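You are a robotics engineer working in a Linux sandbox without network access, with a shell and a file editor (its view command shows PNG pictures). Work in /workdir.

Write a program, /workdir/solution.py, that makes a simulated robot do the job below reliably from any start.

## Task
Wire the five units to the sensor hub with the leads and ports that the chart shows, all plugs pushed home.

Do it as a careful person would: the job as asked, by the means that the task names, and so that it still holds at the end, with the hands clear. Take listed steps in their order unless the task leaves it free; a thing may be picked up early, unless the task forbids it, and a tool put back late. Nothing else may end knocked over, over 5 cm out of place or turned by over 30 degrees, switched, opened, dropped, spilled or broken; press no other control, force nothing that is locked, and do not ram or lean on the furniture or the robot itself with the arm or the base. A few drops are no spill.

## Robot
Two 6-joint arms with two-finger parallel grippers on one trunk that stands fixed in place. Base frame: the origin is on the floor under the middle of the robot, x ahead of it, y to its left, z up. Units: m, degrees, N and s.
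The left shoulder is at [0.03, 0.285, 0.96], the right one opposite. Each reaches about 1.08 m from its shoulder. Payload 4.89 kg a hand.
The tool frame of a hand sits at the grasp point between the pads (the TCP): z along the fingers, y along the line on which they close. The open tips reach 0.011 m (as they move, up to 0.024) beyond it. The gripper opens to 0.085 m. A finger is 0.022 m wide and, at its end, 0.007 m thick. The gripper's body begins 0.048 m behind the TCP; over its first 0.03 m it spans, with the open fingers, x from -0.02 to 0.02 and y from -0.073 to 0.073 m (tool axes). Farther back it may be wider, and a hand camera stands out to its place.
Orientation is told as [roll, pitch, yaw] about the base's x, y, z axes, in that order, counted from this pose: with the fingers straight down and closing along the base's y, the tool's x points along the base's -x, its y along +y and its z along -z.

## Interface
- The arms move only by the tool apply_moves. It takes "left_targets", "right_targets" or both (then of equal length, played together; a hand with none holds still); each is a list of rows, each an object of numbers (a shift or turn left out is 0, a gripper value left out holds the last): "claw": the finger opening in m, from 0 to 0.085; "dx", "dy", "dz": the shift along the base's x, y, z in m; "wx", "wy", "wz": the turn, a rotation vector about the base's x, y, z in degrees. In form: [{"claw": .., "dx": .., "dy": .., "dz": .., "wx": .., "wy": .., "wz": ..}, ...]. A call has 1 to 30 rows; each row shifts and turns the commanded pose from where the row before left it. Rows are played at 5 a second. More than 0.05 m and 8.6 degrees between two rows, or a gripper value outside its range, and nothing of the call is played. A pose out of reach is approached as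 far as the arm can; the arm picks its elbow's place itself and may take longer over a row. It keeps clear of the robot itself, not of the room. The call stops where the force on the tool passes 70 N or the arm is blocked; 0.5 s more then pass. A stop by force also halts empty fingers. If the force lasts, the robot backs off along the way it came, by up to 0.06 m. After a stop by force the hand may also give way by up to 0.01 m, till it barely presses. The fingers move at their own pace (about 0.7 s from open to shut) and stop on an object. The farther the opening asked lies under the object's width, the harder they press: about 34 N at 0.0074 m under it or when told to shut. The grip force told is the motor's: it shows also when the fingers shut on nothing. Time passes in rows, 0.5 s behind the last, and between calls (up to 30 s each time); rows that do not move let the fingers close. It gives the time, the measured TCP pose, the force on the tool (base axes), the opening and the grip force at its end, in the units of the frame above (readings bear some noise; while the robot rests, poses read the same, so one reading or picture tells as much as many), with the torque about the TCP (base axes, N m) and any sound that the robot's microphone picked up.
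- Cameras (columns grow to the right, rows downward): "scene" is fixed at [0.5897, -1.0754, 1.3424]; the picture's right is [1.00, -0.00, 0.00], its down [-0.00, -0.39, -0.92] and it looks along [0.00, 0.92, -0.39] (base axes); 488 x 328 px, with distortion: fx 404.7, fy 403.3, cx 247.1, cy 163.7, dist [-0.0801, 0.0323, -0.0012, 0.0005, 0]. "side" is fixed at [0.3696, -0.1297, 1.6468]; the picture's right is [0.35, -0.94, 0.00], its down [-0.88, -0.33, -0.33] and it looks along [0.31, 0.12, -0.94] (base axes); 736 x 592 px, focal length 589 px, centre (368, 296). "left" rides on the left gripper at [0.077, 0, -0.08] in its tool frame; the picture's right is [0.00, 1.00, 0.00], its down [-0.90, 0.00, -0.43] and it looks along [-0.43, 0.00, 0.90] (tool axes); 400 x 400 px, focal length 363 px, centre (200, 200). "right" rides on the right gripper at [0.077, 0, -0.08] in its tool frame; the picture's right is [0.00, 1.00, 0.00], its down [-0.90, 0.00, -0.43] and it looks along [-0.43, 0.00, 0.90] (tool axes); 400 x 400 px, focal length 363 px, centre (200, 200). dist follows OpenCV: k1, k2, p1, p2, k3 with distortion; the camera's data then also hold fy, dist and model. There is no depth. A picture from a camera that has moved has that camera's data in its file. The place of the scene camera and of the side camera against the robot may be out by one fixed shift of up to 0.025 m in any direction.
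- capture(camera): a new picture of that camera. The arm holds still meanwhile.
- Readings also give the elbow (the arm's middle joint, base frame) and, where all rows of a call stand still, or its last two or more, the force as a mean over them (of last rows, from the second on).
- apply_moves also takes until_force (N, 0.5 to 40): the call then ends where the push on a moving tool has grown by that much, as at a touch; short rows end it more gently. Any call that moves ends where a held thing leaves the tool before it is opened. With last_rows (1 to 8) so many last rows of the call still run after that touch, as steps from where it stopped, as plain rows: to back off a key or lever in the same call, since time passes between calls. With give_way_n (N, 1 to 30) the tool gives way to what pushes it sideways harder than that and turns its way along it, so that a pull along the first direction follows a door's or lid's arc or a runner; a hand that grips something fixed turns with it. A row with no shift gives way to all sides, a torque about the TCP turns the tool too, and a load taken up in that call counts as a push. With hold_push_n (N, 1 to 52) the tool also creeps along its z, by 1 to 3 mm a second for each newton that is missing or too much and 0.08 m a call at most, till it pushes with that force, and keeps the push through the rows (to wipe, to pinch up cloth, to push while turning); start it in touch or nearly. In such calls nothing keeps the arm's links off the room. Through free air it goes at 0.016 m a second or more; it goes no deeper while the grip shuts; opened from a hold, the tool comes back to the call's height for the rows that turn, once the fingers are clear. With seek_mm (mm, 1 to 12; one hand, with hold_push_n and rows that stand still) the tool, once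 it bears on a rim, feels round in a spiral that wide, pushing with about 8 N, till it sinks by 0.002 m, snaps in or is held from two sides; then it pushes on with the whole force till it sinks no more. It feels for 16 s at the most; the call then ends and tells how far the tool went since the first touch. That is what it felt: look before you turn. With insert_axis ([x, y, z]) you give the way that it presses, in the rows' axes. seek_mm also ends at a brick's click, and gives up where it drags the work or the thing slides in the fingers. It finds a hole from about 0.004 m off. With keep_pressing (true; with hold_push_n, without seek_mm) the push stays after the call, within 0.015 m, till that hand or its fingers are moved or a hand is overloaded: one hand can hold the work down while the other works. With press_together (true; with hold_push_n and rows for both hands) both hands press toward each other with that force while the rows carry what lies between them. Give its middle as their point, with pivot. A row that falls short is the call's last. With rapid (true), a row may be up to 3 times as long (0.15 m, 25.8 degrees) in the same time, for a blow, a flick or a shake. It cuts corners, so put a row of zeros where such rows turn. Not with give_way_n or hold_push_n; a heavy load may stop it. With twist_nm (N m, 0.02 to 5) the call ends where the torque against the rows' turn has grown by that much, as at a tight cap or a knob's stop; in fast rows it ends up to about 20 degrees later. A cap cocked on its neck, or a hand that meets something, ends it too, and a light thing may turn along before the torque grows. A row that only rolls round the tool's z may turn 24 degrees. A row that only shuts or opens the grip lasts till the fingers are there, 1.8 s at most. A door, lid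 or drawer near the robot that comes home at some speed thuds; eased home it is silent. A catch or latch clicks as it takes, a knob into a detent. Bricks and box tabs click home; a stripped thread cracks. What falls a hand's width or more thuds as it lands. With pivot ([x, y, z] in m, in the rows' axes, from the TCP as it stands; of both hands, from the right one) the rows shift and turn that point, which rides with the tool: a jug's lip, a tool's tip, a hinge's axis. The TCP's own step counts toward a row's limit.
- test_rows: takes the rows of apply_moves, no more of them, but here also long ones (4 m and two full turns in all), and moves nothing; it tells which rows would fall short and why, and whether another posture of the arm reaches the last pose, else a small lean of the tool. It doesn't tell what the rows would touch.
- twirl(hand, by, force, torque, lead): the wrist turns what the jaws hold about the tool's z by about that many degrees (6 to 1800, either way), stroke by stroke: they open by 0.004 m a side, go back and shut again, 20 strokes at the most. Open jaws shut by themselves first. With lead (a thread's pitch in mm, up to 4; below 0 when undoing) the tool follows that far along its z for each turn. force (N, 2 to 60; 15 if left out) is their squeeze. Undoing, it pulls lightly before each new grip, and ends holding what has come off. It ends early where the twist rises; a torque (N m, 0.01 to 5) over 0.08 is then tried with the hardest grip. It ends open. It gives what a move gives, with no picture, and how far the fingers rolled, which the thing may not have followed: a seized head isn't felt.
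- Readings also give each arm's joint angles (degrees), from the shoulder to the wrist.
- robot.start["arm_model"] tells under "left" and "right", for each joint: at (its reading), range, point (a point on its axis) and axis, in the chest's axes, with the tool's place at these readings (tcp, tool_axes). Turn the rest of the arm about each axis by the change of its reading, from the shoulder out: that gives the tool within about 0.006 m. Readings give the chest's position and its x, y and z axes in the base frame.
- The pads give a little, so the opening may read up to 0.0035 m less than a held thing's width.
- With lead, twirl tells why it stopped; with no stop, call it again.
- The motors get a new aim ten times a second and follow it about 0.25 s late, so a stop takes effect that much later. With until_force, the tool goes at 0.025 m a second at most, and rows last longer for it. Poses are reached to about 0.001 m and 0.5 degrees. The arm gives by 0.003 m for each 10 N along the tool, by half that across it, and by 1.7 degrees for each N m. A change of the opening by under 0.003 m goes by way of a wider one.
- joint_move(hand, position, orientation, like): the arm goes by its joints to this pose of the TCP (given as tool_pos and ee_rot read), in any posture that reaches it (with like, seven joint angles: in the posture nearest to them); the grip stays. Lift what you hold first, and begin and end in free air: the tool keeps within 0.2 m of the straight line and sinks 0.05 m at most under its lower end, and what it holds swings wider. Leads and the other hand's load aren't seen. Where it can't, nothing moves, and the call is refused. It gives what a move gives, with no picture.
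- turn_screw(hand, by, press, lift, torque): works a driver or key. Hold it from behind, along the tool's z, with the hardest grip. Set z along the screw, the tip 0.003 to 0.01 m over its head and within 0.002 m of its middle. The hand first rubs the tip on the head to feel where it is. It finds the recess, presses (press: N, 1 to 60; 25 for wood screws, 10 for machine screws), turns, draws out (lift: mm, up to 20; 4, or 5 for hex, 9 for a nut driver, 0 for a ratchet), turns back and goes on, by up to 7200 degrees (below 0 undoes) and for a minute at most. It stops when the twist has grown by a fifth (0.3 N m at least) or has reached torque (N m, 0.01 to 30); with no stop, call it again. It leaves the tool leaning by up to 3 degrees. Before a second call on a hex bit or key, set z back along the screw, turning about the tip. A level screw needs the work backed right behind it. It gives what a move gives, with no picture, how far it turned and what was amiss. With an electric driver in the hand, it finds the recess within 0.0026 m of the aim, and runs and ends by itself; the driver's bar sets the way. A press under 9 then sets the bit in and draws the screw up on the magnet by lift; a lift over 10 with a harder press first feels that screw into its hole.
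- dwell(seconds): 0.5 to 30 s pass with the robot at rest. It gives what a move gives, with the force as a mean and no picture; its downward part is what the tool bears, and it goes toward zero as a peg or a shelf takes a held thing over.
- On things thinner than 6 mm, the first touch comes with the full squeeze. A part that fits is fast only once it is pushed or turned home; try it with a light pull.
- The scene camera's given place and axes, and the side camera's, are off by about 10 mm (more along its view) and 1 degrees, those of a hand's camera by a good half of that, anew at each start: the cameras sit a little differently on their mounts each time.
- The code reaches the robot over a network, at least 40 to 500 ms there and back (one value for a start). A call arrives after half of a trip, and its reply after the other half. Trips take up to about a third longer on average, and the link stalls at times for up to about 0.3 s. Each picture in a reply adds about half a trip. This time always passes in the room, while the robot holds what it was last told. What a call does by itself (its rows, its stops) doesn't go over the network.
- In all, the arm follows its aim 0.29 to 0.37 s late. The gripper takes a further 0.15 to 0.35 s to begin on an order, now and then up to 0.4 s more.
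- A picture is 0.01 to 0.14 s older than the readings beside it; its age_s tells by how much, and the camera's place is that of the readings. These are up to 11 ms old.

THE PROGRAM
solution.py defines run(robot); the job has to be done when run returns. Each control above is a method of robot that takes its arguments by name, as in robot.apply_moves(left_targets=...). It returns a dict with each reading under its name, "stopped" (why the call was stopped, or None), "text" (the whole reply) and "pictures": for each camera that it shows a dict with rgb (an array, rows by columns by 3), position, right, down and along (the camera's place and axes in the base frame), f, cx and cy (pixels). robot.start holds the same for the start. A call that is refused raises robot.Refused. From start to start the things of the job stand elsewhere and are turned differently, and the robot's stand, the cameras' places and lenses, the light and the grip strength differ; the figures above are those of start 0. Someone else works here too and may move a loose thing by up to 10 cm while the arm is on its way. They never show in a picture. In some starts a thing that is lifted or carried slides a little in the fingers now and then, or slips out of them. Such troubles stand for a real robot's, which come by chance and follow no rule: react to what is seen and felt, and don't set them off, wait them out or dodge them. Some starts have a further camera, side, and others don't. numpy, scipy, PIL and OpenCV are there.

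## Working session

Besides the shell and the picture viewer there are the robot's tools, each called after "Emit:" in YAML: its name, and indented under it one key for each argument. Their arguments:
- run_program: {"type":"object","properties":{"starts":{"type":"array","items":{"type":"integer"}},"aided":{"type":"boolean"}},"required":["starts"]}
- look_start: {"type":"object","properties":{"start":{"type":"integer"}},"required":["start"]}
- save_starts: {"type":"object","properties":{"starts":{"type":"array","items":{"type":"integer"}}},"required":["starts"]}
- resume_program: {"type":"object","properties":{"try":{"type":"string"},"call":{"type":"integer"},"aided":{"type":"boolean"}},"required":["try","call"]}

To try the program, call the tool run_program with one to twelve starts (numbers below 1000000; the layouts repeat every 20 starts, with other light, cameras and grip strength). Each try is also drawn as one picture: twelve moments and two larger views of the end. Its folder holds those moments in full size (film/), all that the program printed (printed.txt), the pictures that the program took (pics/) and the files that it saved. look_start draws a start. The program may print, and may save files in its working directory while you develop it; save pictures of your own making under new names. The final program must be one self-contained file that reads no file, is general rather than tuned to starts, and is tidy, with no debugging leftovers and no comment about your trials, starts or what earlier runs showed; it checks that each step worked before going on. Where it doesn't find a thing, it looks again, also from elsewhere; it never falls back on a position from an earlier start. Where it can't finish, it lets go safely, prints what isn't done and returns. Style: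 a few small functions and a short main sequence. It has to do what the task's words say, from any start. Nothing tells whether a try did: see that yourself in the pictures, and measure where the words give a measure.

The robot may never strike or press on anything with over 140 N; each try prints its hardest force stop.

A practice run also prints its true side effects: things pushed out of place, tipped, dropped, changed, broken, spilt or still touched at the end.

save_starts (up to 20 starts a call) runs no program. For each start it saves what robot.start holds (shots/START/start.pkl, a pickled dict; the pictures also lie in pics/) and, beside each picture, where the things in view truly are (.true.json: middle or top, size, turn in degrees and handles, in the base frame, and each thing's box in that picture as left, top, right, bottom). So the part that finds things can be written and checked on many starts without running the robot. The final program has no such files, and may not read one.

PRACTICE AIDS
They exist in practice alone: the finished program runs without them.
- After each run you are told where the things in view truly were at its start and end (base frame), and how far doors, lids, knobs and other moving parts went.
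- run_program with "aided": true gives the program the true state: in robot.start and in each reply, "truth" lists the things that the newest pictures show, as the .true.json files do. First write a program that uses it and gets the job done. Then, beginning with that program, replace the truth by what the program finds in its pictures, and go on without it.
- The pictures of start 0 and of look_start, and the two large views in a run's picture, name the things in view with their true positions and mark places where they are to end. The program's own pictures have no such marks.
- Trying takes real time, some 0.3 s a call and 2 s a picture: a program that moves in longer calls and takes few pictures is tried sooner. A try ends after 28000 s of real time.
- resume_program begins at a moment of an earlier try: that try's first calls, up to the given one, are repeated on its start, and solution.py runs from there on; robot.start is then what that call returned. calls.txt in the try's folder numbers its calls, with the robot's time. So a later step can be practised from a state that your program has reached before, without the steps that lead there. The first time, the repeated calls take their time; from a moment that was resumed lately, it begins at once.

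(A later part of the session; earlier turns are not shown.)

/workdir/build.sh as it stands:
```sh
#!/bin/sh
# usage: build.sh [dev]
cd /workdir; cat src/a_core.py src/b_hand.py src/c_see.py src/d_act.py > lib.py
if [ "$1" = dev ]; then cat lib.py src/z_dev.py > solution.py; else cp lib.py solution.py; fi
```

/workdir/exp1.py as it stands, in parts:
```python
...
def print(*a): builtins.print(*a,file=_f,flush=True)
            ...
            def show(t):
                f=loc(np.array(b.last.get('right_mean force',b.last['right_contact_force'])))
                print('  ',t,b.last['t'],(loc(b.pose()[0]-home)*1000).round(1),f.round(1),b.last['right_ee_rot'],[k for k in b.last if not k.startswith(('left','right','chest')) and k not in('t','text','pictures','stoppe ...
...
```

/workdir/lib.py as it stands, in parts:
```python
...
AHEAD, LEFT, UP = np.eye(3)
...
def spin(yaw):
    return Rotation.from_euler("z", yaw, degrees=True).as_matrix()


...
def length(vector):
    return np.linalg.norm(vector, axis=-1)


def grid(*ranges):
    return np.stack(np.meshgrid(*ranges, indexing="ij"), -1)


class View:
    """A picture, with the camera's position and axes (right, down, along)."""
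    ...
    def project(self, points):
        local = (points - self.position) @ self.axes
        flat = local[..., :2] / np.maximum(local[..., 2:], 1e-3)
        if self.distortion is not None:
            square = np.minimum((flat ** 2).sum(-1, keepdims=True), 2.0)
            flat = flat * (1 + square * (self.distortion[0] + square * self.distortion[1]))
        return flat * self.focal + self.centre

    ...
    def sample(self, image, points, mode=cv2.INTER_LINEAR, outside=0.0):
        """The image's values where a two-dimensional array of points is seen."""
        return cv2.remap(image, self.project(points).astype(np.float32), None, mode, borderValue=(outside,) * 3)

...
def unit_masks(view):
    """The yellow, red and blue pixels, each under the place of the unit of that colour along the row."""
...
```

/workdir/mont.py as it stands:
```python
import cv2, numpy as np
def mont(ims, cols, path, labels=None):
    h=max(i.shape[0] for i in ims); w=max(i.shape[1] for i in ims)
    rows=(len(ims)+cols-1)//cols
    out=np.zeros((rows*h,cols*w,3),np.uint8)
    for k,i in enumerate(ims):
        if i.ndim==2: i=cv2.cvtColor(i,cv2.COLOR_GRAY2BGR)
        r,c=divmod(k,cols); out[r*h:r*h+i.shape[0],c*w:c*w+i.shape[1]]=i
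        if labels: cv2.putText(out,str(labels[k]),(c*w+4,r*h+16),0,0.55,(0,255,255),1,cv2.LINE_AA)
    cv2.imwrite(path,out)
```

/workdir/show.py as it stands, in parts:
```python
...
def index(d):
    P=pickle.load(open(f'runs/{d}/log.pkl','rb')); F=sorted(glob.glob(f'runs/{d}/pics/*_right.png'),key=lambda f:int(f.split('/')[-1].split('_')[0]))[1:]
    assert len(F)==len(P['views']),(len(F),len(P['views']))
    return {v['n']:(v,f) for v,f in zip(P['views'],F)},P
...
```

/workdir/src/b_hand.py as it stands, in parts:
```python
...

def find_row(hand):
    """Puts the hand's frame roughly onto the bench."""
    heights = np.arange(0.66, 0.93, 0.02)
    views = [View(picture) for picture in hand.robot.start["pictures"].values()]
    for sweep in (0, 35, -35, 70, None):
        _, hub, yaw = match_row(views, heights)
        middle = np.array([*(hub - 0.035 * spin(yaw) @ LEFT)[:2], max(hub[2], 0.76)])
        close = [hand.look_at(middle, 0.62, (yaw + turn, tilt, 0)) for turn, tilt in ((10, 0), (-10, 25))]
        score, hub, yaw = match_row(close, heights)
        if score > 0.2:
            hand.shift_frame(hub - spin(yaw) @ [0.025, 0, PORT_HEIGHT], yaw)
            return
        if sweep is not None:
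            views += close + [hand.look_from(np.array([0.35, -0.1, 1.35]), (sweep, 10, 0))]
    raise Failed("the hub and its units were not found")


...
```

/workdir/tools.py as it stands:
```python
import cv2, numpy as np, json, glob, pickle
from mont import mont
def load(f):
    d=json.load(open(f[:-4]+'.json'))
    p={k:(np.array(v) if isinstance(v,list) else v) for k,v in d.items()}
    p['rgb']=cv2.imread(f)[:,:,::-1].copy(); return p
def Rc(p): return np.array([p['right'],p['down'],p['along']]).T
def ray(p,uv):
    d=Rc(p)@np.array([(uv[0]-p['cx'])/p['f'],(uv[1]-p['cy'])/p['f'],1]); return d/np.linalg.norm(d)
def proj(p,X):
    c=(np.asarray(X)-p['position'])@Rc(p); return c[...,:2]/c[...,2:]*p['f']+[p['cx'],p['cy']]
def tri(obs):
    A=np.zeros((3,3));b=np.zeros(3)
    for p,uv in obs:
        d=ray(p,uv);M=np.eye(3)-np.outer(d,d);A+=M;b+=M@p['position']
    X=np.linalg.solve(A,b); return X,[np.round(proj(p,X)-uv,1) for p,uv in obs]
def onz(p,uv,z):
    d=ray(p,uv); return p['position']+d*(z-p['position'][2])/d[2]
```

Emit:
run_program:
  starts: [20,24,25,26,27,28,29,30,32,33,37,38]

```text
start 20: the program ran to its end; ended at 610 s after 320 calls; force stops 0; side effects: none; picture: runs/007_start20/film.png
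truly, at the start (base frame, m): green lead middle [0.422, 0.099, 0.743]; green plug middle [0.498, 0.175, 0.747], turned -59.0 degrees; green plug middle [0.525, 0.128, 0.747], turned -59.0 degrees; red lead middle [0.529, 0.006, 0.744]; red plug middle [0.573, 0.113, 0.747], turned -31.0 degrees; red plug middle [0.598, 0.073, 0.748], turned -26.0 degrees; white lead middle [0.778, -0.264, 0.743]; white plug middle [0.797, -0.158, 0.747], turned -24.0 degrees; white plug middle [0.846, -0.18, 0.747], turned -24.0 degrees; blue lead middle [0.621, -0.13, 0.743]; blue plug middle [0.707, -0.066, 0.747], turned -68.0 degrees; blue plug middle [0.727, -0.116, 0.747], turned -68.0 degrees; yellow lead middle [0.605, -0.015, 0.744]; yellow plug middle [0.682, 0.058, 0.747], turned -60.0 degrees; yellow plug middle [0.709, 0.012, 0.747], turned -62.0 degrees; wiring chart middle [0.895, 0.218, 0.873], turned -46.0 degrees
truly, at the end (base frame, m): green lead middle [0.575, 0.13, 0.76]; green plug middle [0.576, 0.261, 0.78], turned -45.0 degrees; green plug middle [0.705, 0.131, 0.78], turned -47.0 degrees; red lead middle [0.625, 0.082, 0.762]; red plug middle [0.629, 0.208, 0.78], turned -45.0 degrees; red plug middle [0.757, 0.08, 0.78], turned -45.0 degrees; white lead middle [0.801, -0.086, 0.762]; white plug middle [0.782, 0.054, 0.78], turned -45.0 degrees; white plug middle [0.94, -0.103, 0.78], turned -45.0 degrees; blue lead middle [0.749, -0.032, 0.759]; blue plug middle [0.731, 0.105, 0.78], turned -45.0 degrees; blue plug middle [0.887, -0.05, 0.78], turned -45.0 degrees; yellow lead middle [0.696, 0.018, 0.762]; yellow plug middle [0.68, 0.156, 0.78], turned -45.0 degrees; yellow plug middle [0.834, 0.003, 0.78], turned -45.0 degrees

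start 24: the program ran to its end; ended at 594 s after 304 calls; force stops 0; side effects: none; picture: runs/007_start24/film.png
truly, at the start (base frame, m): green lead middle [0.418, 0.073, 0.743]; green plug middle [0.492, 0.15, 0.747], turned -58.0 degrees; green plug middle [0.521, 0.104, 0.747], turned -58.0 degrees; red lead middle [0.521, -0.048, 0.744]; red plug middle [0.54, 0.058, 0.747], turned -24.0 degrees; red plug middle [0.584, 0.037, 0.747], turned -22.0 degrees; white lead middle [0.697, -0.31, 0.743]; white plug middle [0.715, -0.204, 0.747], turned -24.0 degrees; white plug middle [0.764, -0.226, 0.747], turned -24.0 degrees; blue lead middle [0.718, -0.16, 0.743]; blue plug middle [0.765, -0.083, 0.747], turned -24.0 degrees; blue plug middle [0.815, -0.105, 0.747], turned -24.0 degrees; yellow lead middle [0.573, -0.061, 0.744]; yellow plug middle [0.647, 0.016, 0.747], turned -59.0 degrees; yellow plug middle [0.675, -0.03, 0.747], turned -58.0 degrees; wiring chart middle [0.862, 0.185, 0.873], turned -42.0 degrees
truly, at the end (base frame, m): green lead middle [0.54, 0.095, 0.76]; green plug middle [0.54, 0.226, 0.78], turned -45.0 degrees; green plug middle [0.671, 0.095, 0.78], turned -45.0 degrees; red lead middle [0.589, 0.046, 0.762]; red plug middle [0.593, 0.173, 0.78], turned -45.0 degrees; red plug middle [0.721, 0.045, 0.78], turned -45.0 degrees; white lead middle [0.766, -0.121, 0.762]; white plug middle [0.747, 0.019, 0.78], turned -45.0 degrees; white plug middle [0.904, -0.139, 0.78], turned -45.0 degrees; blue lead middle [0.71, -0.06, 0.76]; blue plug middle [0.696, 0.07, 0.78], turned -44.0 degrees; blue plug middle [0.851, -0.086, 0.78], turned -45.0 degrees; yellow lead middle [0.661, -0.017, 0.763]; yellow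 plug middle [0.645, 0.12, 0.781], turned -45.0 degrees; yellow plug middle [0.798, -0.033, 0.78], turned -45.0 degrees

start 25: the program ran to its end; ended at 645 s after 329 calls; force stops 0; side effects: none; picture: runs/007_start25/film.png
truly, at the start (base frame, m): green lead middle [0.536, 0.01, 0.743]; green plug middle [0.536, 0.113, 0.747], turned -19.0 degrees; green plug middle [0.598, 0.105, 0.747], turned -23.0 degrees; red lead middle [0.553, -0.027, 0.745]; red plug middle [0.646, 0.026, 0.747], turned -70.0 degrees; red plug middle [0.653, -0.003, 0.747], turned -64.0 degrees; white lead middle [0.84, -0.224, 0.743]; white plug middle [0.889, -0.128, 0.747], turned -41.0 degrees; white plug middle [0.929, -0.163, 0.747], turned -41.0 degrees; blue lead middle [0.777, -0.131, 0.743]; blue plug middle [0.827, -0.036, 0.747], turned -42.0 degrees; blue plug middle [0.867, -0.073, 0.747], turned -42.0 degrees; yellow lead middle [0.665, -0.103, 0.743]; yellow plug middle [0.736, -0.023, 0.747], turned -56.0 degrees; yellow plug middle [0.766, -0.068, 0.747], turned -56.0 degrees
truly, at the end (base frame, m): green lead middle [0.61, 0.094, 0.763]; green plug middle [0.611, 0.225, 0.78], turned -45.0 degrees; green plug middle [0.741, 0.095, 0.78], turned -45.0 degrees; red lead middle [0.662, 0.042, 0.76]; red plug middle [0.664, 0.172, 0.78], turned -45.0 degrees; red plug middle [0.792, 0.044, 0.78], turned -45.0 degrees; white lead middle [0.836, -0.122, 0.764]; white plug middle [0.818, 0.019, 0.78], turned -45.0 degrees; white plug middle [0.975, -0.139, 0.78], turned -45.0 degrees; blue lead middle [0.783, -0.068, 0.764]; blue plug middle [0.767, 0.07, 0.78], turned -45.0 degrees; blue plug middle [0.922, -0.086, 0.78], turned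 -45.0 degrees; yellow lead middle [0.73, -0.016, 0.764]; yellow plug middle [0.716, 0.121, 0.779], turned -45.0 degrees; yellow plug middle [0.869, -0.033, 0.78], turned -45.0 degrees

start 26: the program ran to its end; ended at 661 s after 317 calls; force stops 0; side effects: none; picture: runs/007_start26/film.png
truly, at the start (base frame, m): green lead middle [0.434, 0.033, 0.743]; green plug middle [0.508, 0.112, 0.747], turned -57.0 degrees; green plug middle [0.537, 0.066, 0.747], turned -57.0 degrees; red lead middle [0.515, -0.058, 0.743]; red plug middle [0.592, 0.017, 0.747], turned -60.0 degrees; red plug middle [0.619, -0.03, 0.747], turned -60.0 degrees; white lead middle [0.686, -0.286, 0.743]; white plug middle [0.777, -0.229, 0.747], turned -72.0 degrees; white plug middle [0.793, -0.28, 0.747], turned -72.0 degrees; blue lead middle [0.728, -0.226, 0.749]; blue plug middle [0.759, -0.126, 0.747], turned -31.0 degrees; blue plug middle [0.805, -0.154, 0.747], turned -31.0 degrees; yellow lead middle [0.642, -0.15, 0.743]; yellow plug middle [0.681, -0.05, 0.747], turned -36.0 degrees; yellow plug middle [0.725, -0.082, 0.747], turned -36.0 degrees; wiring chart middle [0.858, 0.111, 0.873], turned -44.0 degrees
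truly, at the end (base frame, m): green lead middle [0.54, 0.024, 0.76]; green plug middle [0.54, 0.155, 0.78], turned -45.0 degrees; green plug middle [0.671, 0.025, 0.78], turned -45.0 degrees; red lead middle [0.591, -0.028, 0.76]; red plug middle [0.594, 0.102, 0.78], turned -45.0 degrees; red plug middle [0.721, -0.026, 0.78], turned -45.0 degrees; white lead middle [0.763, -0.192, 0.766]; white plug middle [0.747, -0.052, 0.78], turned -45.0 degrees; white plug middle [0.904, -0.209, 0.78], turned -45.0 degrees; blue lead middle [0.712, -0.139, 0.766]; blue plug middle [0.696, -0.001, 0.78], turned -45.0 degrees; blue plug middle [0.851, -0.156, 0.78], turned -45.0 degrees; yellow lead middle [0.66, -0.087, 0.764]; yellow plug middle [0.645, 0.05, 0.78], turned -45.0 degrees; yellow plug middle [0.798, -0.103, 0.78], turned -45.0 degrees

start 27: the program ran to its end; ended at 143 s after 79 calls; force stops 0; side effects: none; picture: runs/007_start27/film.png
truly, at the start (base frame, m): green lead middle [0.457, 0.162, 0.743]; green plug middle [0.529, 0.241, 0.747], turned -57.0 degrees; green plug middle [0.559, 0.196, 0.747], turned -57.0 degrees; red lead middle [0.546, 0.009, 0.744]; red plug middle [0.563, 0.12, 0.747], turned -22.0 degrees; red plug middle [0.607, 0.089, 0.747], turned -18.0 degrees; white lead middle [0.802, -0.271, 0.743]; white plug middle [0.827, -0.167, 0.747], turned -28.0 degrees; white plug middle [0.875, -0.192, 0.747], turned -28.0 degrees; blue lead middle [0.688, -0.093, 0.743]; blue plug middle [0.76, -0.014, 0.747], turned -57.0 degrees; blue plug middle [0.789, -0.059, 0.747], turned -57.0 degrees; yellow lead middle [0.63, -0.006, 0.744]; yellow plug middle [0.705, 0.07, 0.747], turned -57.0 degrees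; yellow plug middle [0.733, 0.024, 0.747], turned -61.0 degrees; wiring chart middle [0.905, 0.225, 0.873], turned -45.0 degrees
truly, at the end (base frame, m): green lead middle [0.457, 0.162, 0.743]; green plug middle [0.529, 0.241, 0.747], turned -57.0 degrees; green plug middle [0.559, 0.196, 0.747], turned -57.0 degrees; red lead middle [0.546, 0.009, 0.744]; red plug middle [0.563, 0.12, 0.747], turned -22.0 degrees; red plug middle [0.607, 0.089, 0.747], turned -18.0 degrees; white lead middle [0.802, -0.271, 0.743]; white plug middle [0.827, -0.167, 0.747], turned -28.0 degrees; white plug middle [0.875, -0.192, 0.747], turned -28.0 degrees; blue lead middle [0.688, -0.093, 0.743]; blue plug middle [0.76, -0.014, 0.747], turned -57.0 degrees; blue plug middle [0.789, -0.059, 0.747], turned -57.0 degrees; yellow lead middle [0.63, -0.006, 0.744]; yellow plug middle [0.705, 0.07, 0.747], turned -57.0 degrees; yellow plug middle [0.733, 0.024, 0.747], turned -61.0 degrees; wiring chart middle [0.905, 0.225, 0.873], turned -45.0 degrees
Not done: the wiring is unfinished, since the ten ports were not found

start 28: the program ran to its end; ended at 642 s after 319 calls; force stops 0; side effects: none; picture: runs/007_start28/film.png
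truly, at the start (base frame, m): green lead middle [0.459, -0.151, 0.743]; green plug middle [0.519, -0.062, 0.747], turned -48.0 degrees; green plug middle [0.555, -0.102, 0.747], turned -48.0 degrees; red lead middle [0.571, -0.076, 0.743]; red plug middle [0.605, 0.026, 0.747], turned -33.0 degrees; red plug middle [0.65, -0.003, 0.747], turned -33.0 degrees; white lead middle [0.714, -0.404, 0.743]; white plug middle [0.769, -0.312, 0.747], turned -46.0 degrees; white plug middle [0.807, -0.35, 0.747], turned -45.0 degrees; blue lead middle [0.672, -0.319, 0.743]; blue plug middle [0.717, -0.222, 0.747], turned -39.0 degrees; blue plug middle [0.758, -0.256, 0.747], turned -39.0 degrees; yellow lead middle [0.594, -0.158, 0.743]; yellow plug middle [0.688, -0.101, 0.747], turned -83.0 degrees; yellow plug middle [0.695, -0.155, 0.747], turned -83.0 degrees; wiring chart middle [0.9, 0.079, 0.873], turned -45.0 degrees
truly, at the end (base frame, m): green lead middle [0.573, -0.01, 0.761]; green plug middle [0.576, 0.119, 0.78], turned -43.0 degrees; green plug middle [0.706, -0.011, 0.78], turned -45.0 degrees; red lead middle [0.625, -0.063, 0.761]; red plug middle [0.629, 0.066, 0.78], turned -45.0 degrees; red plug middle [0.757, -0.061, 0.78], turned -45.0 degrees; white lead middle [0.801, -0.227, 0.762]; white plug middle [0.782, -0.087, 0.78], turned -45.0 degrees; white plug middle [0.94, -0.245, 0.78], turned -45.0 degrees; blue lead middle [0.748, -0.175, 0.765]; blue plug middle [0.731, -0.036, 0.78], turned -45.0 degrees; blue plug middle [0.887, -0.192, 0.78], turned -45.0 degrees; yellow lead middle [0.7, -0.125, 0.76]; yellow plug middle [0.68, 0.015, 0.78], turned -45.0 degrees; yellow plug middle [0.834, -0.139, 0.78], turned -45.0 degrees

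start 29: the program ran to its end; ended at 665 s after 326 calls; force stops 0; side effects: none; picture: runs/007_start29/film.png
truly, at the start (base frame, m): green lead middle [0.466, 0.031, 0.743]; green plug middle [0.476, 0.138, 0.747], turned -20.0 degrees; green plug middle [0.527, 0.119, 0.747], turned -20.0 degrees; red lead middle [0.565, -0.012, 0.743]; red plug middle [0.604, 0.088, 0.747], turned -36.0 degrees; red plug middle [0.648, 0.057, 0.747], turned -36.0 degrees; white lead middle [0.763, -0.172, 0.744]; white plug middle [0.855, -0.113, 0.747], turned -71.0 degrees; white plug middle [0.86, -0.15, 0.747], turned -58.0 degrees; blue lead middle [0.736, -0.107, 0.744]; blue plug middle [0.773, -0.001, 0.747], turned -33.0 degrees; blue plug middle [0.819, -0.044, 0.747], turned -36.0 degrees; yellow lead middle [0.621, -0.081, 0.743]; yellow plug middle [0.691, 0.001, 0.747], turned -55.0 degrees; yellow plug middle [0.721, -0.043, 0.747], turned -53.0 degrees; wiring chart middle [0.9, 0.221, 0.873], turned -45.0 degrees
truly, at the end (base frame, m): green lead middle [0.575, 0.13, 0.761]; green plug middle [0.576, 0.261, 0.781], turned -45.0 degrees; green plug middle [0.706, 0.131, 0.78], turned -45.0 degrees; red lead middle [0.626, 0.078, 0.761]; red plug middle [0.629, 0.208, 0.78], turned -45.0 degrees; red plug middle [0.757, 0.08, 0.78], turned -45.0 degrees; white lead middle [0.8, -0.085, 0.763]; white plug middle [0.782, 0.054, 0.78], turned -44.0 degrees; white plug middle [0.94, -0.103, 0.78], turned -45.0 degrees; blue lead middle [0.748, -0.033, 0.766]; blue plug middle [0.731, 0.105, 0.78], turned -45.0 degrees; blue plug middle [0.887, -0.05, 0.78], turned -45.0 degrees; yellow lead middle [0.695, 0.018, 0.763];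 yellow plug middle [0.681, 0.156, 0.78], turned -45.0 degrees; yellow plug middle [0.834, 0.003, 0.78], turned -45.0 degrees

start 30: the program ran to its end; ended at 165 s after 79 calls; force stops 0; side effects: none; picture: runs/007_start30/film.png
truly, at the start (base frame, m): green lead middle [0.458, 0.04, 0.744]; green plug middle [0.497, 0.147, 0.747], turned -30.0 degrees; green plug middle [0.532, 0.107, 0.748], turned -30.0 degrees; red lead middle [0.536, 0.03, 0.744]; red plug middle [0.612, 0.103, 0.747], turned -61.0 degrees; red plug middle [0.636, 0.066, 0.747], turned -56.0 degrees; white lead middle [0.744, -0.29, 0.743]; white plug middle [0.745, -0.183, 0.747], turned -16.0 degrees; white plug middle [0.798, -0.198, 0.747], turned -15.0 degrees; blue lead middle [0.769, -0.143, 0.743]; blue plug middle [0.811, -0.045, 0.747], turned -38.0 degrees; blue plug middle [0.854, -0.078, 0.747], turned -38.0 degrees; yellow lead middle [0.701, -0.08, 0.743]; yellow plug middle [0.717, 0.026, 0.747], turned -24.0 degrees; yellow plug middle [0.767, 0.004, 0.747], turned -24.0 degrees; wiring chart middle [0.9, 0.221, 0.873], turned -45.0 degrees
truly, at the end (base frame, m): green lead middle [0.458, 0.04, 0.744]; green plug middle [0.497, 0.147, 0.747], turned -30.0 degrees; green plug middle [0.532, 0.107, 0.748], turned -30.0 degrees; red lead middle [0.536, 0.03, 0.744]; red plug middle [0.612, 0.103, 0.747], turned -61.0 degrees; red plug middle [0.636, 0.066, 0.747], turned -56.0 degrees; white lead middle [0.744, -0.29, 0.743]; white plug middle [0.745, -0.183, 0.747], turned -16.0 degrees; white plug middle [0.798, -0.198, 0.747], turned -15.0 degrees; blue lead middle [0.769, -0.143, 0.743]; blue plug middle [0.811, -0.045,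 0.747], turned -38.0 degrees; blue plug middle [0.854, -0.078, 0.747], turned -38.0 degrees; yellow lead middle [0.701, -0.08, 0.743]; yellow plug middle [0.717, 0.026, 0.747], turned -24.0 degrees; yellow plug middle [0.767, 0.004, 0.747], turned -24.0 degrees; wiring chart middle [0.9, 0.221, 0.873], turned -45.0 degrees
Not done: the wiring is unfinished, since the ten ports were not found

start 32: the program ran to its end; ended at 1454 s after 754 calls; force stops 0; side effects: none; picture: runs/007_start32/film.png
truly, at the start (base frame, m): green lead middle [0.406, 0.023, 0.744]; green plug middle [0.473, 0.108, 0.747], turned -54.0 degrees; green plug middle [0.505, 0.063, 0.747], turned -51.0 degrees; red lead middle [0.48, 0.008, 0.743]; red plug middle [0.575, 0.057, 0.747], turned -77.0 degrees; red plug middle [0.587, 0.004, 0.747], turned -77.0 degrees; white lead middle [0.603, -0.242, 0.742]; white plug middle [0.681, -0.168, 0.748], turned -61.0 degrees; white plug middle [0.707, -0.216, 0.747], turned -61.0 degrees; blue lead middle [0.679, -0.18, 0.751]; blue plug middle [0.719, -0.109, 0.747], turned -19.0 degrees; blue plug middle [0.77, -0.127, 0.747], turned -20.0 degrees; yellow lead middle [0.606, -0.056, 0.743]; yellow plug middle [0.632, 0.05, 0.747], turned -34.0 degrees; yellow plug middle [0.677, 0.02, 0.747], turned -34.0 degrees; wiring chart middle [0.865, 0.186, 0.873], turned -45.0 degrees
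truly, at the end (base frame, m): green lead middle [0.54, 0.094, 0.762]; green plug middle [0.54, 0.226, 0.78], turned -45.0 degrees; green plug middle [0.67, 0.096, 0.78], turned -45.0 degrees; red lead middle [0.591, 0.042, 0.761]; red plug middle [0.593, 0.173, 0.78], turned -45.0 degrees; red plug middle [0.721, 0.045, 0.78], turned -45.0 degrees; white lead middle [0.872, -0.248, 0.769]; white plug middle [0.905, -0.139, 0.78], turned -45.0 degrees; white plug middle [0.774, -0.301, 0.747], turned 131.0 degrees; blue lead middle [0.709, -0.061, 0.77]; blue plug middle [0.696, 0.07, 0.779], turned -45.0 degrees; blue plug middle [0.852, -0.085, 0.78], turned -45.0 degrees; yellow lead middle [0.664, -0.02, 0.76]; yellow plug middle [0.645, 0.12, 0.781], turned -44.0 degrees; yellow plug middle [0.798, -0.032, 0.78], turned -45.0 degrees
Not done: these leads are not plugged in at both ends: white

start 33: the program ran to its end; ended at 160 s after 79 calls; force stops 0; side effects: none; picture: runs/007_start33/film.png
truly, at the start (base frame, m): green lead middle [0.5, 0.035, 0.746]; green plug middle [0.489, 0.141, 0.747], turned -9.0 degrees; green plug middle [0.547, 0.134, 0.748], turned -14.0 degrees; red lead middle [0.514, 0.051, 0.76]; red plug middle [0.594, 0.114, 0.747], turned -98.0 degrees; red plug middle [0.619, 0.068, 0.748], turned 8.0 degrees; white lead middle [0.846, -0.222, 0.743]; white plug middle [0.859, -0.115, 0.747], turned -22.0 degrees; white plug middle [0.909, -0.135, 0.747], turned -22.0 degrees; blue lead middle [0.724, -0.187, 0.743]; blue plug middle [0.732, -0.081, 0.747], turned -19.0 degrees; blue plug middle [0.783, -0.099, 0.747], turned -19.0 degrees; yellow lead middle [0.686, -0.072, 0.743]; yellow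 plug middle [0.72, 0.029, 0.747], turned -34.0 degrees; yellow plug middle [0.765, -0.001, 0.747], turned -34.0 degrees
truly, at the end (base frame, m): green lead middle [0.5, 0.035, 0.746]; green plug middle [0.489, 0.141, 0.747], turned -9.0 degrees; green plug middle [0.547, 0.134, 0.748], turned -14.0 degrees; red lead middle [0.514, 0.051, 0.76]; red plug middle [0.594, 0.114, 0.747], turned -98.0 degrees; red plug middle [0.619, 0.068, 0.748], turned 8.0 degrees; white lead middle [0.846, -0.222, 0.743]; white plug middle [0.859, -0.115, 0.747], turned -22.0 degrees; white plug middle [0.909, -0.135, 0.747], turned -22.0 degrees; blue lead middle [0.724, -0.187, 0.743]; blue plug middle [0.732, -0.081, 0.747], turned -19.0 degrees; blue plug middle [0.783, -0.099, 0.747], turned -19.0 degrees; yellow lead middle [0.686, -0.072, 0.743]; yellow plug middle [0.72, 0.029, 0.747], turned -34.0 degrees; yellow plug middle [0.765, -0.001, 0.747], turned -34.0 degrees; wiring chart middle [0.9, 0.221, 0.873], turned -45.0 degrees
Not done: the wiring is unfinished, since the ten ports were not found

start 37: the program ran to its end; ended at 607 s after 297 calls; force stops 0; side effects: none; picture: runs/007_start37/film.png
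truly, at the start (base frame, m): green lead middle [0.438, -0.003, 0.743]; green plug middle [0.506, 0.081, 0.747], turned -53.0 degrees; green plug middle [0.538, 0.038, 0.747], turned -53.0 degrees; red lead middle [0.611, -0.127, 0.743]; red plug middle [0.614, -0.021, 0.747], turned -12.0 degrees; red plug middle [0.667, -0.033, 0.747], turned -12.0 degrees; white lead middle [0.749, -0.354, 0.743]; white plug middle [0.839, -0.296, 0.747], turned -72.0 degrees; white plug middle [0.856, -0.347, 0.747], turned -72.0 degrees; blue lead middle [0.742, -0.236, 0.743]; blue plug middle [0.793, -0.142, 0.747], turned -43.0 degrees; blue plug middle [0.833, -0.179, 0.747], turned -43.0 degrees; yellow lead middle [0.651, -0.219, 0.743]; yellow plug middle [0.653, -0.112, 0.747], turned -16.0 degrees; yellow plug middle [0.705, -0.127, 0.747], turned -16.0 degrees
truly, at the end (base frame, m): green lead middle [0.575, -0.011, 0.759]; green plug middle [0.576, 0.119, 0.78], turned -44.0 degrees; green plug middle [0.706, -0.011, 0.78], turned -45.0 degrees; red lead middle [0.624, -0.061, 0.761]; red plug middle [0.629, 0.066, 0.78], turned -45.0 degrees; red plug middle [0.757, -0.061, 0.78], turned -45.0 degrees; white lead middle [0.801, -0.228, 0.764]; white plug middle [0.782, -0.087, 0.78], turned -45.0 degrees; white plug middle [0.94, -0.245, 0.78], turned -45.0 degrees; blue lead middle [0.748, -0.174, 0.763]; blue plug middle [0.731, -0.036, 0.78], turned -45.0 degrees; blue plug middle [0.887, -0.192, 0.78], turned -45.0 degrees; yellow lead middle [0.699, -0.124, 0.761]; yellow plug middle [0.68, 0.015, 0.78], turned -45.0 degrees; yellow plug middle [0.834, -0.139, 0.78], turned -45.0 degrees

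start 38: the program ran to its end; ended at 1267 s after 604 calls; force stops 0; side effects: none; picture: runs/007_start38/film.png
truly, at the start (base frame, m): green lead middle [0.454, -0.193, 0.743]; green plug middle [0.49, -0.093, 0.747], turned -37.0 degrees; green plug middle [0.555, -0.139, 0.747], turned -51.0 degrees; red lead middle [0.553, -0.136, 0.744]; red plug middle [0.574, -0.031, 0.747], turned -26.0 degrees; red plug middle [0.619, -0.052, 0.747], turned -23.0 degrees; white lead middle [0.738, -0.417, 0.743]; white plug middle [0.759, -0.311, 0.747], turned -25.0 degrees; white plug middle [0.808, -0.335, 0.747], turned -25.0 degrees; blue lead middle [0.635, -0.254, 0.743]; blue plug middle [0.724, -0.199, 0.747], turned -72.0 degrees; blue plug middle [0.743, -0.249, 0.747], turned -73.0 degrees; yellow lead middle [0.577, -0.212, 0.744]; yellow plug middle [0.657, -0.134, 0.747], turned -55.0 degrees; yellow plug middle [0.67, -0.176, 0.747], turned -52.0 degrees; wiring chart middle [0.865, 0.044, 0.873], turned -45.0 degrees
truly, at the end (base frame, m): green lead middle [0.537, -0.04, 0.771]; green plug middle [0.54, 0.084, 0.781], turned -144.0 degrees; green plug middle [0.67, -0.046, 0.78], turned -74.0 degrees; red lead middle [0.592, -0.1, 0.76]; red plug middle [0.593, 0.031, 0.78], turned -45.0 degrees; red plug middle [0.721, -0.097, 0.78], turned -45.0 degrees; white lead middle [0.765, -0.263, 0.763]; white plug middle [0.747, -0.122, 0.78], turned -45.0 degrees; white plug middle [0.905, -0.28, 0.78], turned -45.0 degrees; blue lead middle [0.713, -0.209, 0.761]; blue plug middle [0.696, -0.071, 0.78], turned -45.0 degrees; blue plug middle [0.852, -0.227, 0.78], turned -45.0 degrees; yellow lead middle [0.661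, -0.158, 0.76]; yellow plug middle [0.645, -0.02, 0.78], turned -45.0 degrees; yellow plug middle [0.798, -0.174, 0.78], turned -45.0 degrees
```

```bash
cd /workdir; python3 summ.py 007 | sed -E 's/( -?[0-9]\.[0-9]\/0\.[6-9][0-9]){8,}/ ok/' | cut -c1-700; for s in 27 30 33; do grep -E 'match_row' runs/007_start$s/log.txt; done
```

```text
runs/007_start20 
  70s GREEN: s2 P@41 t s2 C0@55 h s1 C3@71 h 
  166s BLUE: s2 P@91 t s2 C4@105 h s1 C8@121 h 
  266s WHITE: s2 P@141 t s2 C9@155 h s1 C6@171 h 
  360s RED: s2 P@191 t s2 C1@205 h s1 C5@221 clut164 F1 s1 
  430s YELLOW: s2 P@227 t F2 s2 P@237 t s2 C2@251 clut10 F1 C7@253 h s1 C2@269 h 
  547s INSPECT@283 ok 
  560s RED: s1 C5@295 h 
  593s INSPECT@309 ok 
  END 609.8 320 {(0), (1), (2), (3), (4), (5), (6), (7), (8), (9)}
runs/007_start24 
  70s GREEN: s2 P@41 t s2 C0@55 h s1 C3@71 h 
  170s BLUE: s2 P@91 t s2 C4@105 h s1 C8@121 h 
  275s WHITE: s2 C9@141 h s1 C6@157 h 
  341s RED: s2 P@177 t s2 C1@191 h s1 C5@207 clut141 F1 s1 
  416s YELLOW: s2 P@213 t F2 s2 P@223 t s2 C2@237 h s1 C7@253 h 
  530s INSPECT@267 ok 
  545s RED: s1 C5@279 h 
  577s INSPECT@293 ok 
  END 594.5 304 {(0), (1), (2), (3), (4), (5), (6), (7), (8), (9)}
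runs/007_start25 SHORTc2[-10.2, -13.2, -15.0] 
  70s RED: s2 P@41 t s2 P@55 t s2 C1@69 h s1 C5@85 h 
  192s GREEN: s2 P@105 t s2 C0@119 h s1 C3@135 F1 s1 P@144 t s1 C3@158 h 
  338s YELLOW: s2 P@178 t s2 C2@192 h s1 C7@208 h 
  441s BLUE: s2 P@228 t s2 C4@242 h s1 C8@258 h 
  535s WHITE: SHORTc273[4.8, 3.4, -15.0] s2 P@274 t SHORTc287[-6.1, -0.0, -7.5] s2 C9@288 h SHORTc303[10.4, -1.7, -21.0] s1 C6@304 h 
  627s INSPECT@318 ok 
  END 644.8 329 {(0), (1), (2), (3), (4), (5), (6), (7), (8), (9)}
runs/007_start26 
  74s GREEN: s2 P@41 t s2 C0@55 h s1 C3@71 clut33 F1 s1 P@75 t s1 C3@89 h 
  215s RED: s2 P@109 t s2 C1@123 h s1 C5@139 h 
  320s YELLOW: s2 P@159 t s2 C2@173 h s1 C7@189 h 
  426s BLUE: s2 P@209 t s2 C4@223 h s1 C8@239 h 
  529s WHITE: s2 P@255 t s2 C9@269 F1 C6@276 h s1 C9@292 h 
  642s INSPECT@306 ok 
  END 661.4 317 {(0), (1), (2), (3), (4), (5), (6), (7), (8), (9)}
runs/007_start27 
  END 143.2 79 set()
runs/007_start28 
  72s YELLOW: s2 P@41 t s2 C2@55 h s1 C7@71 h 
  178s WHITE: s2 C9@91 h s1 C6@107 h 
  245s GREEN: s2 P@127 t s2 C0@141 h s1 C3@157 clut133 F1 s1 P@161 t s1 C3@175 h 
  387s RED: s2 P@195 t s2 C1@209 h s1 C5@225 h 
  484s BLUE: s2 P@241 t s2 C8@255 h s1 C4@271 F1 s1 P@280 t s1 C4@294 h 
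  624s INSPECT@308 ok 
  END 642.1 319 {(0), (1), (2), (3), (4), (5), (6), (7), (8), (9)}
runs/007_start29 
  74s GREEN: s2 P@41 t s2 C0@55 h s1 C3@71 h 
  174s RED: s2 P@91 t s2 C1@105 h s1 C5@121 h 
  278s YELLOW: s2 P@141 t s2 C2@155 h s1 C7@171 h 
  385s BLUE: s2 P@191 t s2 C4@205 h s1 C8@221 clut94 F1 s1 
  466s WHITE: s2 C6@227 clut203 F1 C9@229 clut200 F1 s2 
  479s INSPECT@233 0.4/0.86 0.0/0.88 0.4/0.86 0.2/0.85 0.4/0.86 0.4/0.90 0.0/0.88 
  503s WHITE: s2 C6@249 clut221 F1 C9@251 clut209 F1 s2 P@255 t s2 C6@269 h s1 C9@285 h 
  610s BLUE: s1 C8@301 h 
  645s INSPECT@315 ok 
  END 664.5 326 {(0), (1), (2), (3), (4), (5), (6), (7), (8), (9)}
runs/007_start30 
  END 164.4 79 set()
runs/007_start32 
  73s YELLOW: s2 P@41 t s2 C2@55 clut64 F1 C7@57 h s1 C2@73 clut40 F1 s1 P@77 t s1 C2@91 h SEEK 
  223s RED: s2 P@113 t s2 C5@127 h s1 C1@143 h 
  325s GREEN: s2 C0@163 h s1 C3@179 h 
  396s WHITE: s2 P@199 t s2 C9@213 h s1 C6@229 F1 s1 P@231 t s1 C6@245 F1 s1 P@247 t s1 C6@261 F1 s1 
  534s BLUE: s2 P@265 t s2 C8@279 h s1 C4@295 h 
  629s INSPECT@309 ok 
  643s WHITE: s1 C6@321 F1 s1 P@323 t s1 C6@337 F1 s1 P@339 t s1 C6@353 F1 s1 P@355 t s1 C6@369 F1 s1 
  742s INSPECT@371 ok 
  758s WHITE: s1 C6@383 F1 s1 P@385 t s1 C6@399 F1 s1 P@401 t s1 C6@415 F1 s1 P@417 t s1 C6@431 F1 s1 
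  856s INSPECT@433 ok 
  873s WHITE: s1 C6@445 F1 s1 P@447 t s1 C6@461 F1 s1 P@463 t s1 C6@477 F1 s1 P@479 t s1 C6@493 F1 s1 
  971s INSPECT@495 ok 
  988s WHITE: s1 C6@507 F1 s1 P@509 t s1 C6@523 F1 s1 P@525 t s1 C6@539 F1 s1 P@541 t s1 C6@555 F1 s1 
  1087s INSPECT@557 ok 
  1104s WHITE: s1 C6@569 F1 s1 P@571 t s1 C6@585 F1 s1 P@587 t s1 C6@601 F1 s1 P@603 t s1 C6@617 F1 s1 
  1203s INSPECT@619 ok 
  1220s WHITE: s1 C6@631 F1 s1 P@633 t s1 C6@647 F1 s1 P@649 t s1 C6@663 F1 s1 P@665 t s1 C6@679 F1 s1 
  1319s INSPECT@681 ok 
  1335s WHITE: s1 C6@693 F1 s1 P@695 t s1 C6@709 F1 s1 P@711 t s1 C6@725 F1 s1 P@727 t s1 C6@741 F1 s1 
  1434s INSPECT@743 ok 
  END 1454.1 754 {(0), (1), (2), (3), (4), (5), (7), (8), (9)}
runs/007_start33 SHORTc2[-0.5, -7.0, -7.9] 
  END 159.8 79 set()
runs/007_start37 
  72s GREEN: s2 P@41 t s2 C0@55 h s1 C3@71 h 
  174s YELLOW: s2 P@91 t s2 C2@106 clut104 F1 C7@108 h s1 C2@124 h 
  289s RED: s2 P@146 t s2 C1@160 h s1 C5@176 h 
  395s BLUE: s2 P@196 t s2 C4@210 h s1 C8@226 h 
  493s WHITE: s2 P@242 t s2 C9@256 h s1 C6@272 h 
  588s INSPECT@286 ok 
  END 606.6 297 {(0), (1), (2), (3), (4), (5), (6), (7), (8), (9)}
runs/007_start38 
  82s GREEN: s2 P@41 t s2 C0@55 clut70 F1 C3@57 clut140 F1 s2 
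  137s YELLOW: s2 P@67 t s2 C2@81 h s1 C7@97 h 
  251s BLUE: s2 P@117 t s2 C4@131 h s1 C8@147 h 
  365s WHITE: s2 P@167 t s2 C9@181 h s1 C6@197 h 
  468s RED: s2 P@213 t s2 C1@227 h s1 C5@243 clut49 F1 s1 
  551s INSPECT@247 -0.6/0.87 -0.2/0.88 0.0/0.82 0.2/0.86 0.0/0.90 -0.2/0.74 -0.2/0.68 
  577s GREEN: s1 P@269 t s1 C0@289 clut173 F1 s1 P@299 t s1 C0@319 h s0 FAREND P@341 t s0 FAREND 
  782s RED: s1 C5@363 h 
  817s INSPECT@377 ok 
  833s GREEN: s0 FAREND P@395 t s0 FAREND P@415 t s0 FAREND P@435 t s0 FAREND 
  963s INSPECT@455 ok 
  980s GREEN: s0 FAREND P@473 t s0 FAREND P@493 t HEARD pop c503 
  1058s INSPECT@505 -0.4/0.87 -0.4/0.88 10.6/0.27 0.6/0.82 0.2/0.86 0.6/0.90 0.0/0.88 0.0/0.74 -0.2/0.70 
  1074s GREEN: s1 P@523 t s1 C0@543 h s0 FAREND P@565 t s1 C3@579 h 
  1247s INSPECT@593 ok 
  END 1266.5 604 {(0), (1), (2), (3), (4), (5), (6), (7), (8), (9)}
match_row  = (0.1192 [0.76, 0.13, 0.78] 44)
match_row  = (0.5283 [0.78, 0.15, 0.72] 46)
match_row  = (0.1382 [0.76, 0.14, 0.78] 44)
match_row  = (0.3854 [0.79, 0.16, 0.72] 44)
match_row  = (0.1057 [0.73, 0.14, 0.82] 46)
match_row  = (0.4463 [0.79, 0.15, 0.72] 44)
```

```bash
cd /workdir && cat > t10.py <<'E'
import show,lib,glob,numpy as np,cv2,pickle,sys
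from lib import *
from tools import load
np.set_printoptions(precision=3,suppress=True)
TRUE={}
for d in glob.glob('runs/00[67]_*'):
    P=pickle.load(open(d+'/log.pkl','rb'))
    if P['bench'] and 'ports' in P['bench']: TRUE[int(d.split('start')[1])%20]=P['origin']
TRUE[10]=TRUE[13]=TRUE[7]
def match(views, heights, mode):
    cell, best = 0.01, (-1.0, None, None)
    masks = [unit_masks(view) for view in views]
    for height in heights:
        plane = grid(np.arange(0, 1.4, cell), np.arange(-0.9, 0.9, cell), [height])[:, :, 0]
        raw={place: sum(v.sample(m[place].astype(np.float32), plane) for v, m in zip(views, masks)) ** 2 for place in masks[0]}
        if mode=='box': maps={p:cv2.blur(r,(5,5)) for p,r in raw.items()}
        if mode=='gauss': maps={p:cv2.GaussianBlur(r,(0,0),2) for p,r in raw.items()}
        if mode=='dog': maps={p:(cv2.GaussianBlur(r,(0,0),2)-cv2.GaussianBlur(r,(0,0),4)).clip(0) for p,r in raw.items()}
        for yaw in range(30, 60, 2):
            x, y, _ = spin(yaw) @ LEFT / cell
            score = np.prod([cv2.warpAffine(seen, np.array([[1, 0, -place * y], [0, 1, -place * x]]), seen.shape[::-1])
                             for place, seen in maps.items()], axis=0) ** (1 / 3) / len(views) ** 2
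            if score.max() > best[0]:
                best = (score.max(), plane.reshape(-1, 3)[score.argmax()], yaw)
    return best
H=np.arange(0.66,0.93,0.02)
for d in sorted(glob.glob('runs/00[67]_*')):
    k=int(d.split('start')[1]); dn=d[5:]
    st=[View(load(f)) for f in sorted(glob.glob(d+'/pics/000_*.png'))]
    close=[View(load(show.index(dn)[0][n][1])) for n in (3,5)]
    out=[]
    for views,mode in ((st,'box'),(close,'box'),(close,'gauss'),(close,'dog'),(st+close,'box'),(st+close,'dog')):
        s,hub,yaw=match(views,H,mode); e=(hub-spin(yaw)@[0.025,0,0.04]-TRUE[k%20])@spin(45)
        out.append(f'{s:.2f} {np.round(e*100).astype(int)} {yaw-45:2d}')
    print(k,len(st),' | '.join(out))
E
time python3 t10.py; python3 show.py 007_27:3,5,7,9 007_30:3,5,25,29
```

```text
0 4 0.18 [-1 -1  0]  1 | 0.59 [ 2  0 -4] -1 | 0.48 [ 2  0 -4] -1 | 0.26 [ 2  0 -4] -1 | 0.25 [ 2  0 -4] -1 | 0.12 [ 2  0 -4] -1
4 4 0.11 [-2  0  2]  3 | 0.54 [ 3 -1 -6]  1 | 0.44 [ 4 -1 -6] -1 | 0.24 [ 3 -1 -6]  1 | 0.17 [0 0 0]  3 | 0.08 [0 0 0]  3
6 4 0.12 [-1  3  0]  3 | 0.46 [ 2  0 -4] -1 | 0.36 [ 4  0 -4] -3 | 0.19 [ 4  0 -4] -3 | 0.15 [ 0  0 -2]  1 | 0.07 [ 1  1 -2] -1
7 4 0.09 [-2  0  0]  1 | 0.42 [-1  0  2]  1 | 0.36 [-1  0  2]  1 | 0.20 [-1  0  2]  1 | 0.14 [-1  0 -2]  3 | 0.06 [-1  0 -2]  3
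20 4 0.14 [ 1  1 -4]  1 | 0.58 [ 2 -1 -6]  1 | 0.47 [ 2 -1 -6]  1 | 0.25 [ 2 -1 -6]  1 | 0.22 [ 1  0 -4]  1 | 0.10 [ 1  0 -4] -1
24 4 0.21 [-1  0 -4]  3 | 0.58 [ 2 -2 -4] -1 | 0.47 [ 3 -1 -4] -1 | 0.25 [ 3 -1 -4] -1 | 0.22 [-1  0 -2] -1 | 0.10 [ 1  0 -4]  1
25 4 0.26 [1 0 2] -1 | 0.43 [-1  0  2]  1 | 0.36 [-1  0  2]  1 | 0.20 [-1  0  2]  1 | 0.28 [0 0 2]  1 | 0.13 [0 0 2]  1
26 4 0.10 [-1  1  2]  1 | 0.35 [-2  1  4]  1 | 0.30 [0 1 2] -1 | 0.17 [0 1 2] -1 | 0.15 [-1  1  2] -1 | 0.07 [-1  1  2]  1
27 4 0.12 [0 0 0] -1 | 0.53 [ 3  0 -6]  1 | 0.43 [ 4  0 -6] -1 | 0.23 [ 2  1 -4] -1 | 0.17 [ 0  0 -2]  1 | 0.08 [ 0  0 -2]  3
28 4 0.14 [1 0 2]  3 | 0.55 [ 2  1 -6] -1 | 0.44 [ 2  1 -6] -1 | 0.24 [ 2  1 -6] -1 | 0.18 [0 1 2]  3 | 0.08 [0 1 2]  3
29 4 0.11 [ 1  1 -6]  3 | 0.58 [ 2 -1 -6] -1 | 0.47 [ 2 -1 -6] -1 | 0.25 [ 2 -1 -6] -1 | 0.19 [ 1  0 -6] -1 | 0.09 [ 1  0 -6]  1
30 4 0.14 [1 1 0] -1 | 0.39 [ 4  0 -6] -1 | 0.31 [ 4  0 -6] -1 | 0.17 [ 4  0 -6] -1 | 0.17 [1 0 0] -3 | 0.08 [1 0 0] -1
32 4 0.14 [2 0 0]  3 | 0.59 [ 2  0 -4] -1 | 0.48 [ 2  0 -4] -1 | 0.26 [ 2  0 -4] -1 | 0.19 [2 0 0]  1 | 0.09 [0 0 2]  3
33 4 0.11 [-2  3  4]  1 | 0.45 [ 3 -1 -6] -1 | 0.36 [0 0 2]  1 | 0.20 [0 0 2]  1 | 0.14 [1 1 2] -1 | 0.07 [-2  1  4]  1
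37 4 0.17 [1 0 2]  3 | 0.60 [ 2 -1 -4] -1 | 0.49 [ 2 -1 -4] -1 | 0.26 [ 2 -1 -4] -1 | 0.22 [1 0 2]  1 | 0.10 [1 0 2]  1
38 4 0.18 [-1  1 -2] -1 | 0.63 [ 3  1 -4] -1 | 0.51 [ 3  1 -4] -1 | 0.28 [ 3  1 -4] -1 | 0.23 [ 2  1 -4] -1 | 0.10 [ 2  1 -4] -1
real	1m55.670s
user	1m47.361s
sys	0m1.029s
```

View /workdir/v/a.png

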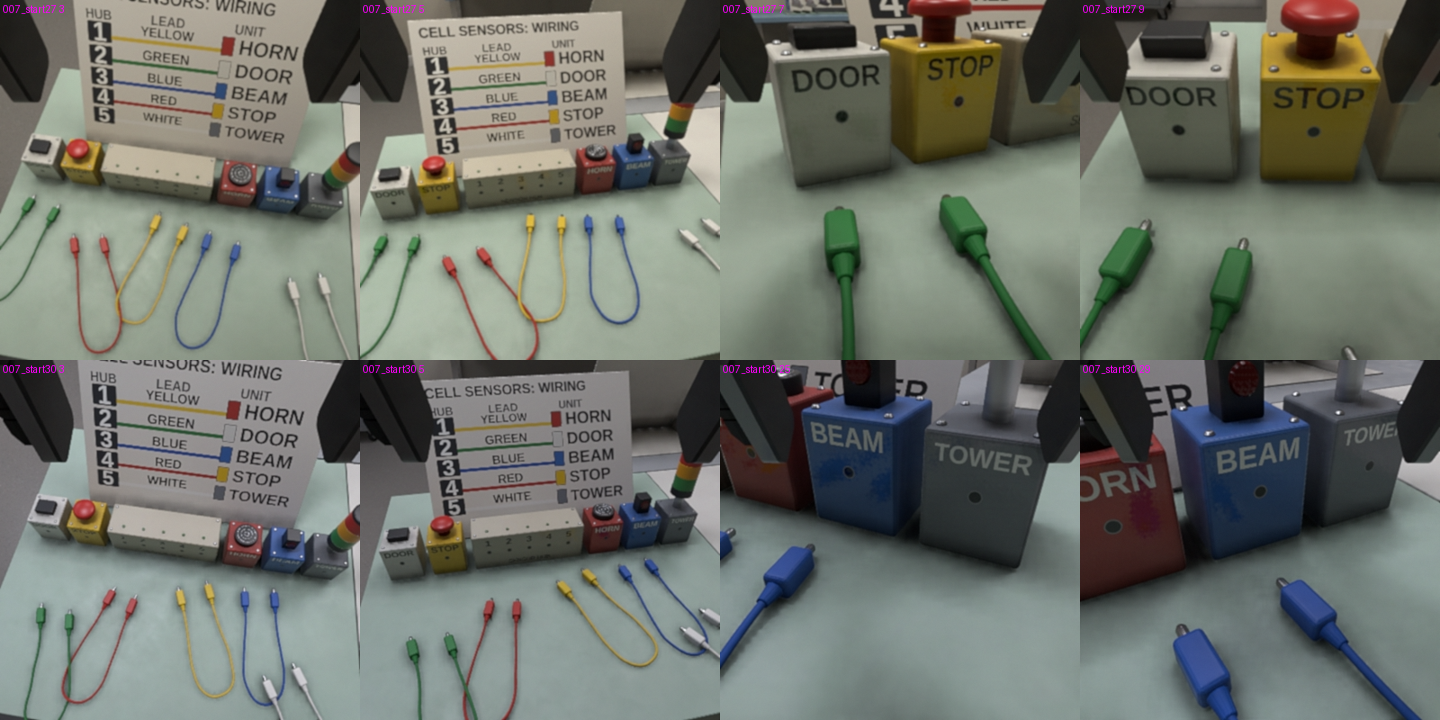

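```bash
cd /workdir && python3 - <<'E'
p='src/b_hand.py'; s=open(p).read()
s=s.replace('''def find_row(hand):''','''def adjust_row(views, hub, yaw):
    """The middle of the hub and the facing yaw, adjusted so that the coloured units fall on their patches."""
    patches = []
    for view in views:
        for place, mask in unit_masks(view).items():
            pixels, centre = np.argwhere(mask)[:, ::-1], view.project(hub + place * spin(yaw) @ LEFT)
            for _ in range(5):
                near = length(pixels - centre) < 0.055 * view.focal[0] / length(hub - view.position)
                centre = np.average(pixels, 0, near + 1e-9)
            patches.append((view, place, centre))
    row = least_squares(lambda row: np.concatenate([view.project(row[:3] + place * spin(row[3]) @ LEFT) - centre
                                                    for view, place, centre in patches]), np.r_[hub, yaw], loss="soft_l1").x
    return row[:3], row[3]


def find_row(hand):''')
open(p,'w').write(s)
E
./build.sh dev; cat > t11.py <<'E'
exec(open('t10.py').read().split('for d in sorted')[0])
for d in sorted(glob.glob('runs/00[67]_*')):
    k=int(d.split('start')[1]); dn=d[5:]
    close=[View(load(show.index(dn)[0][n][1])) for n in (3,5)]
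    s,hub,yaw=match(close,H,'box'); out=[]
    for dz in (0,0.02):
        h,y=adjust_row(close,hub+dz,yaw); out.append(f"{np.round((h-TRUE[k%20])@spin(45)*1000)} {y-45:.1f}")
    print(k,*out)
E
python3 t11.py
```

```text
0 [40.  3. 20.] 0.6 [40.  3. 20.] 0.6
4 [43. -6. 18.] 0.6 [43. -6. 18.] 0.6
6 [46. -3. 27.] -0.1 [46. -3. 27.] -0.1
7 [29.  2. 30.] 0.4 [29.  2. 30.] 0.4
20 [36. -7. 16.] 0.5 [36. -7. 16.] 0.5
24 [ 39. -11.  26.] 0.7 [ 39. -11.  26.] 0.8
25 [33. -5. 31.] 1.5 [33. -5. 31.] 1.5
26 [40.  4. 28.] -1.4 [40.  4. 28.] -1.4
27 [36.  3. 27.] 0.2 [36.  2. 27.] 0.2
28 [36.  1. 16.] 0.3 [35.  1. 16.] 0.3
29 [28. -7. 20.] 0.4 [28. -7. 20.] 0.4
30 [42. -4. 29.] -0.5 [42. -4. 29.] -0.5
32 [36. -5. 27.] 0.8 [36. -5. 28.] 0.8
33 [38. -4. 25.] 0.7 [38. -4. 25.] 0.7
37 [40. -8. 23.] 0.3 [40. -8. 23.] 0.4
38 [39.  7. 30.] 0.4 [39.  7. 30.] 0.5
```

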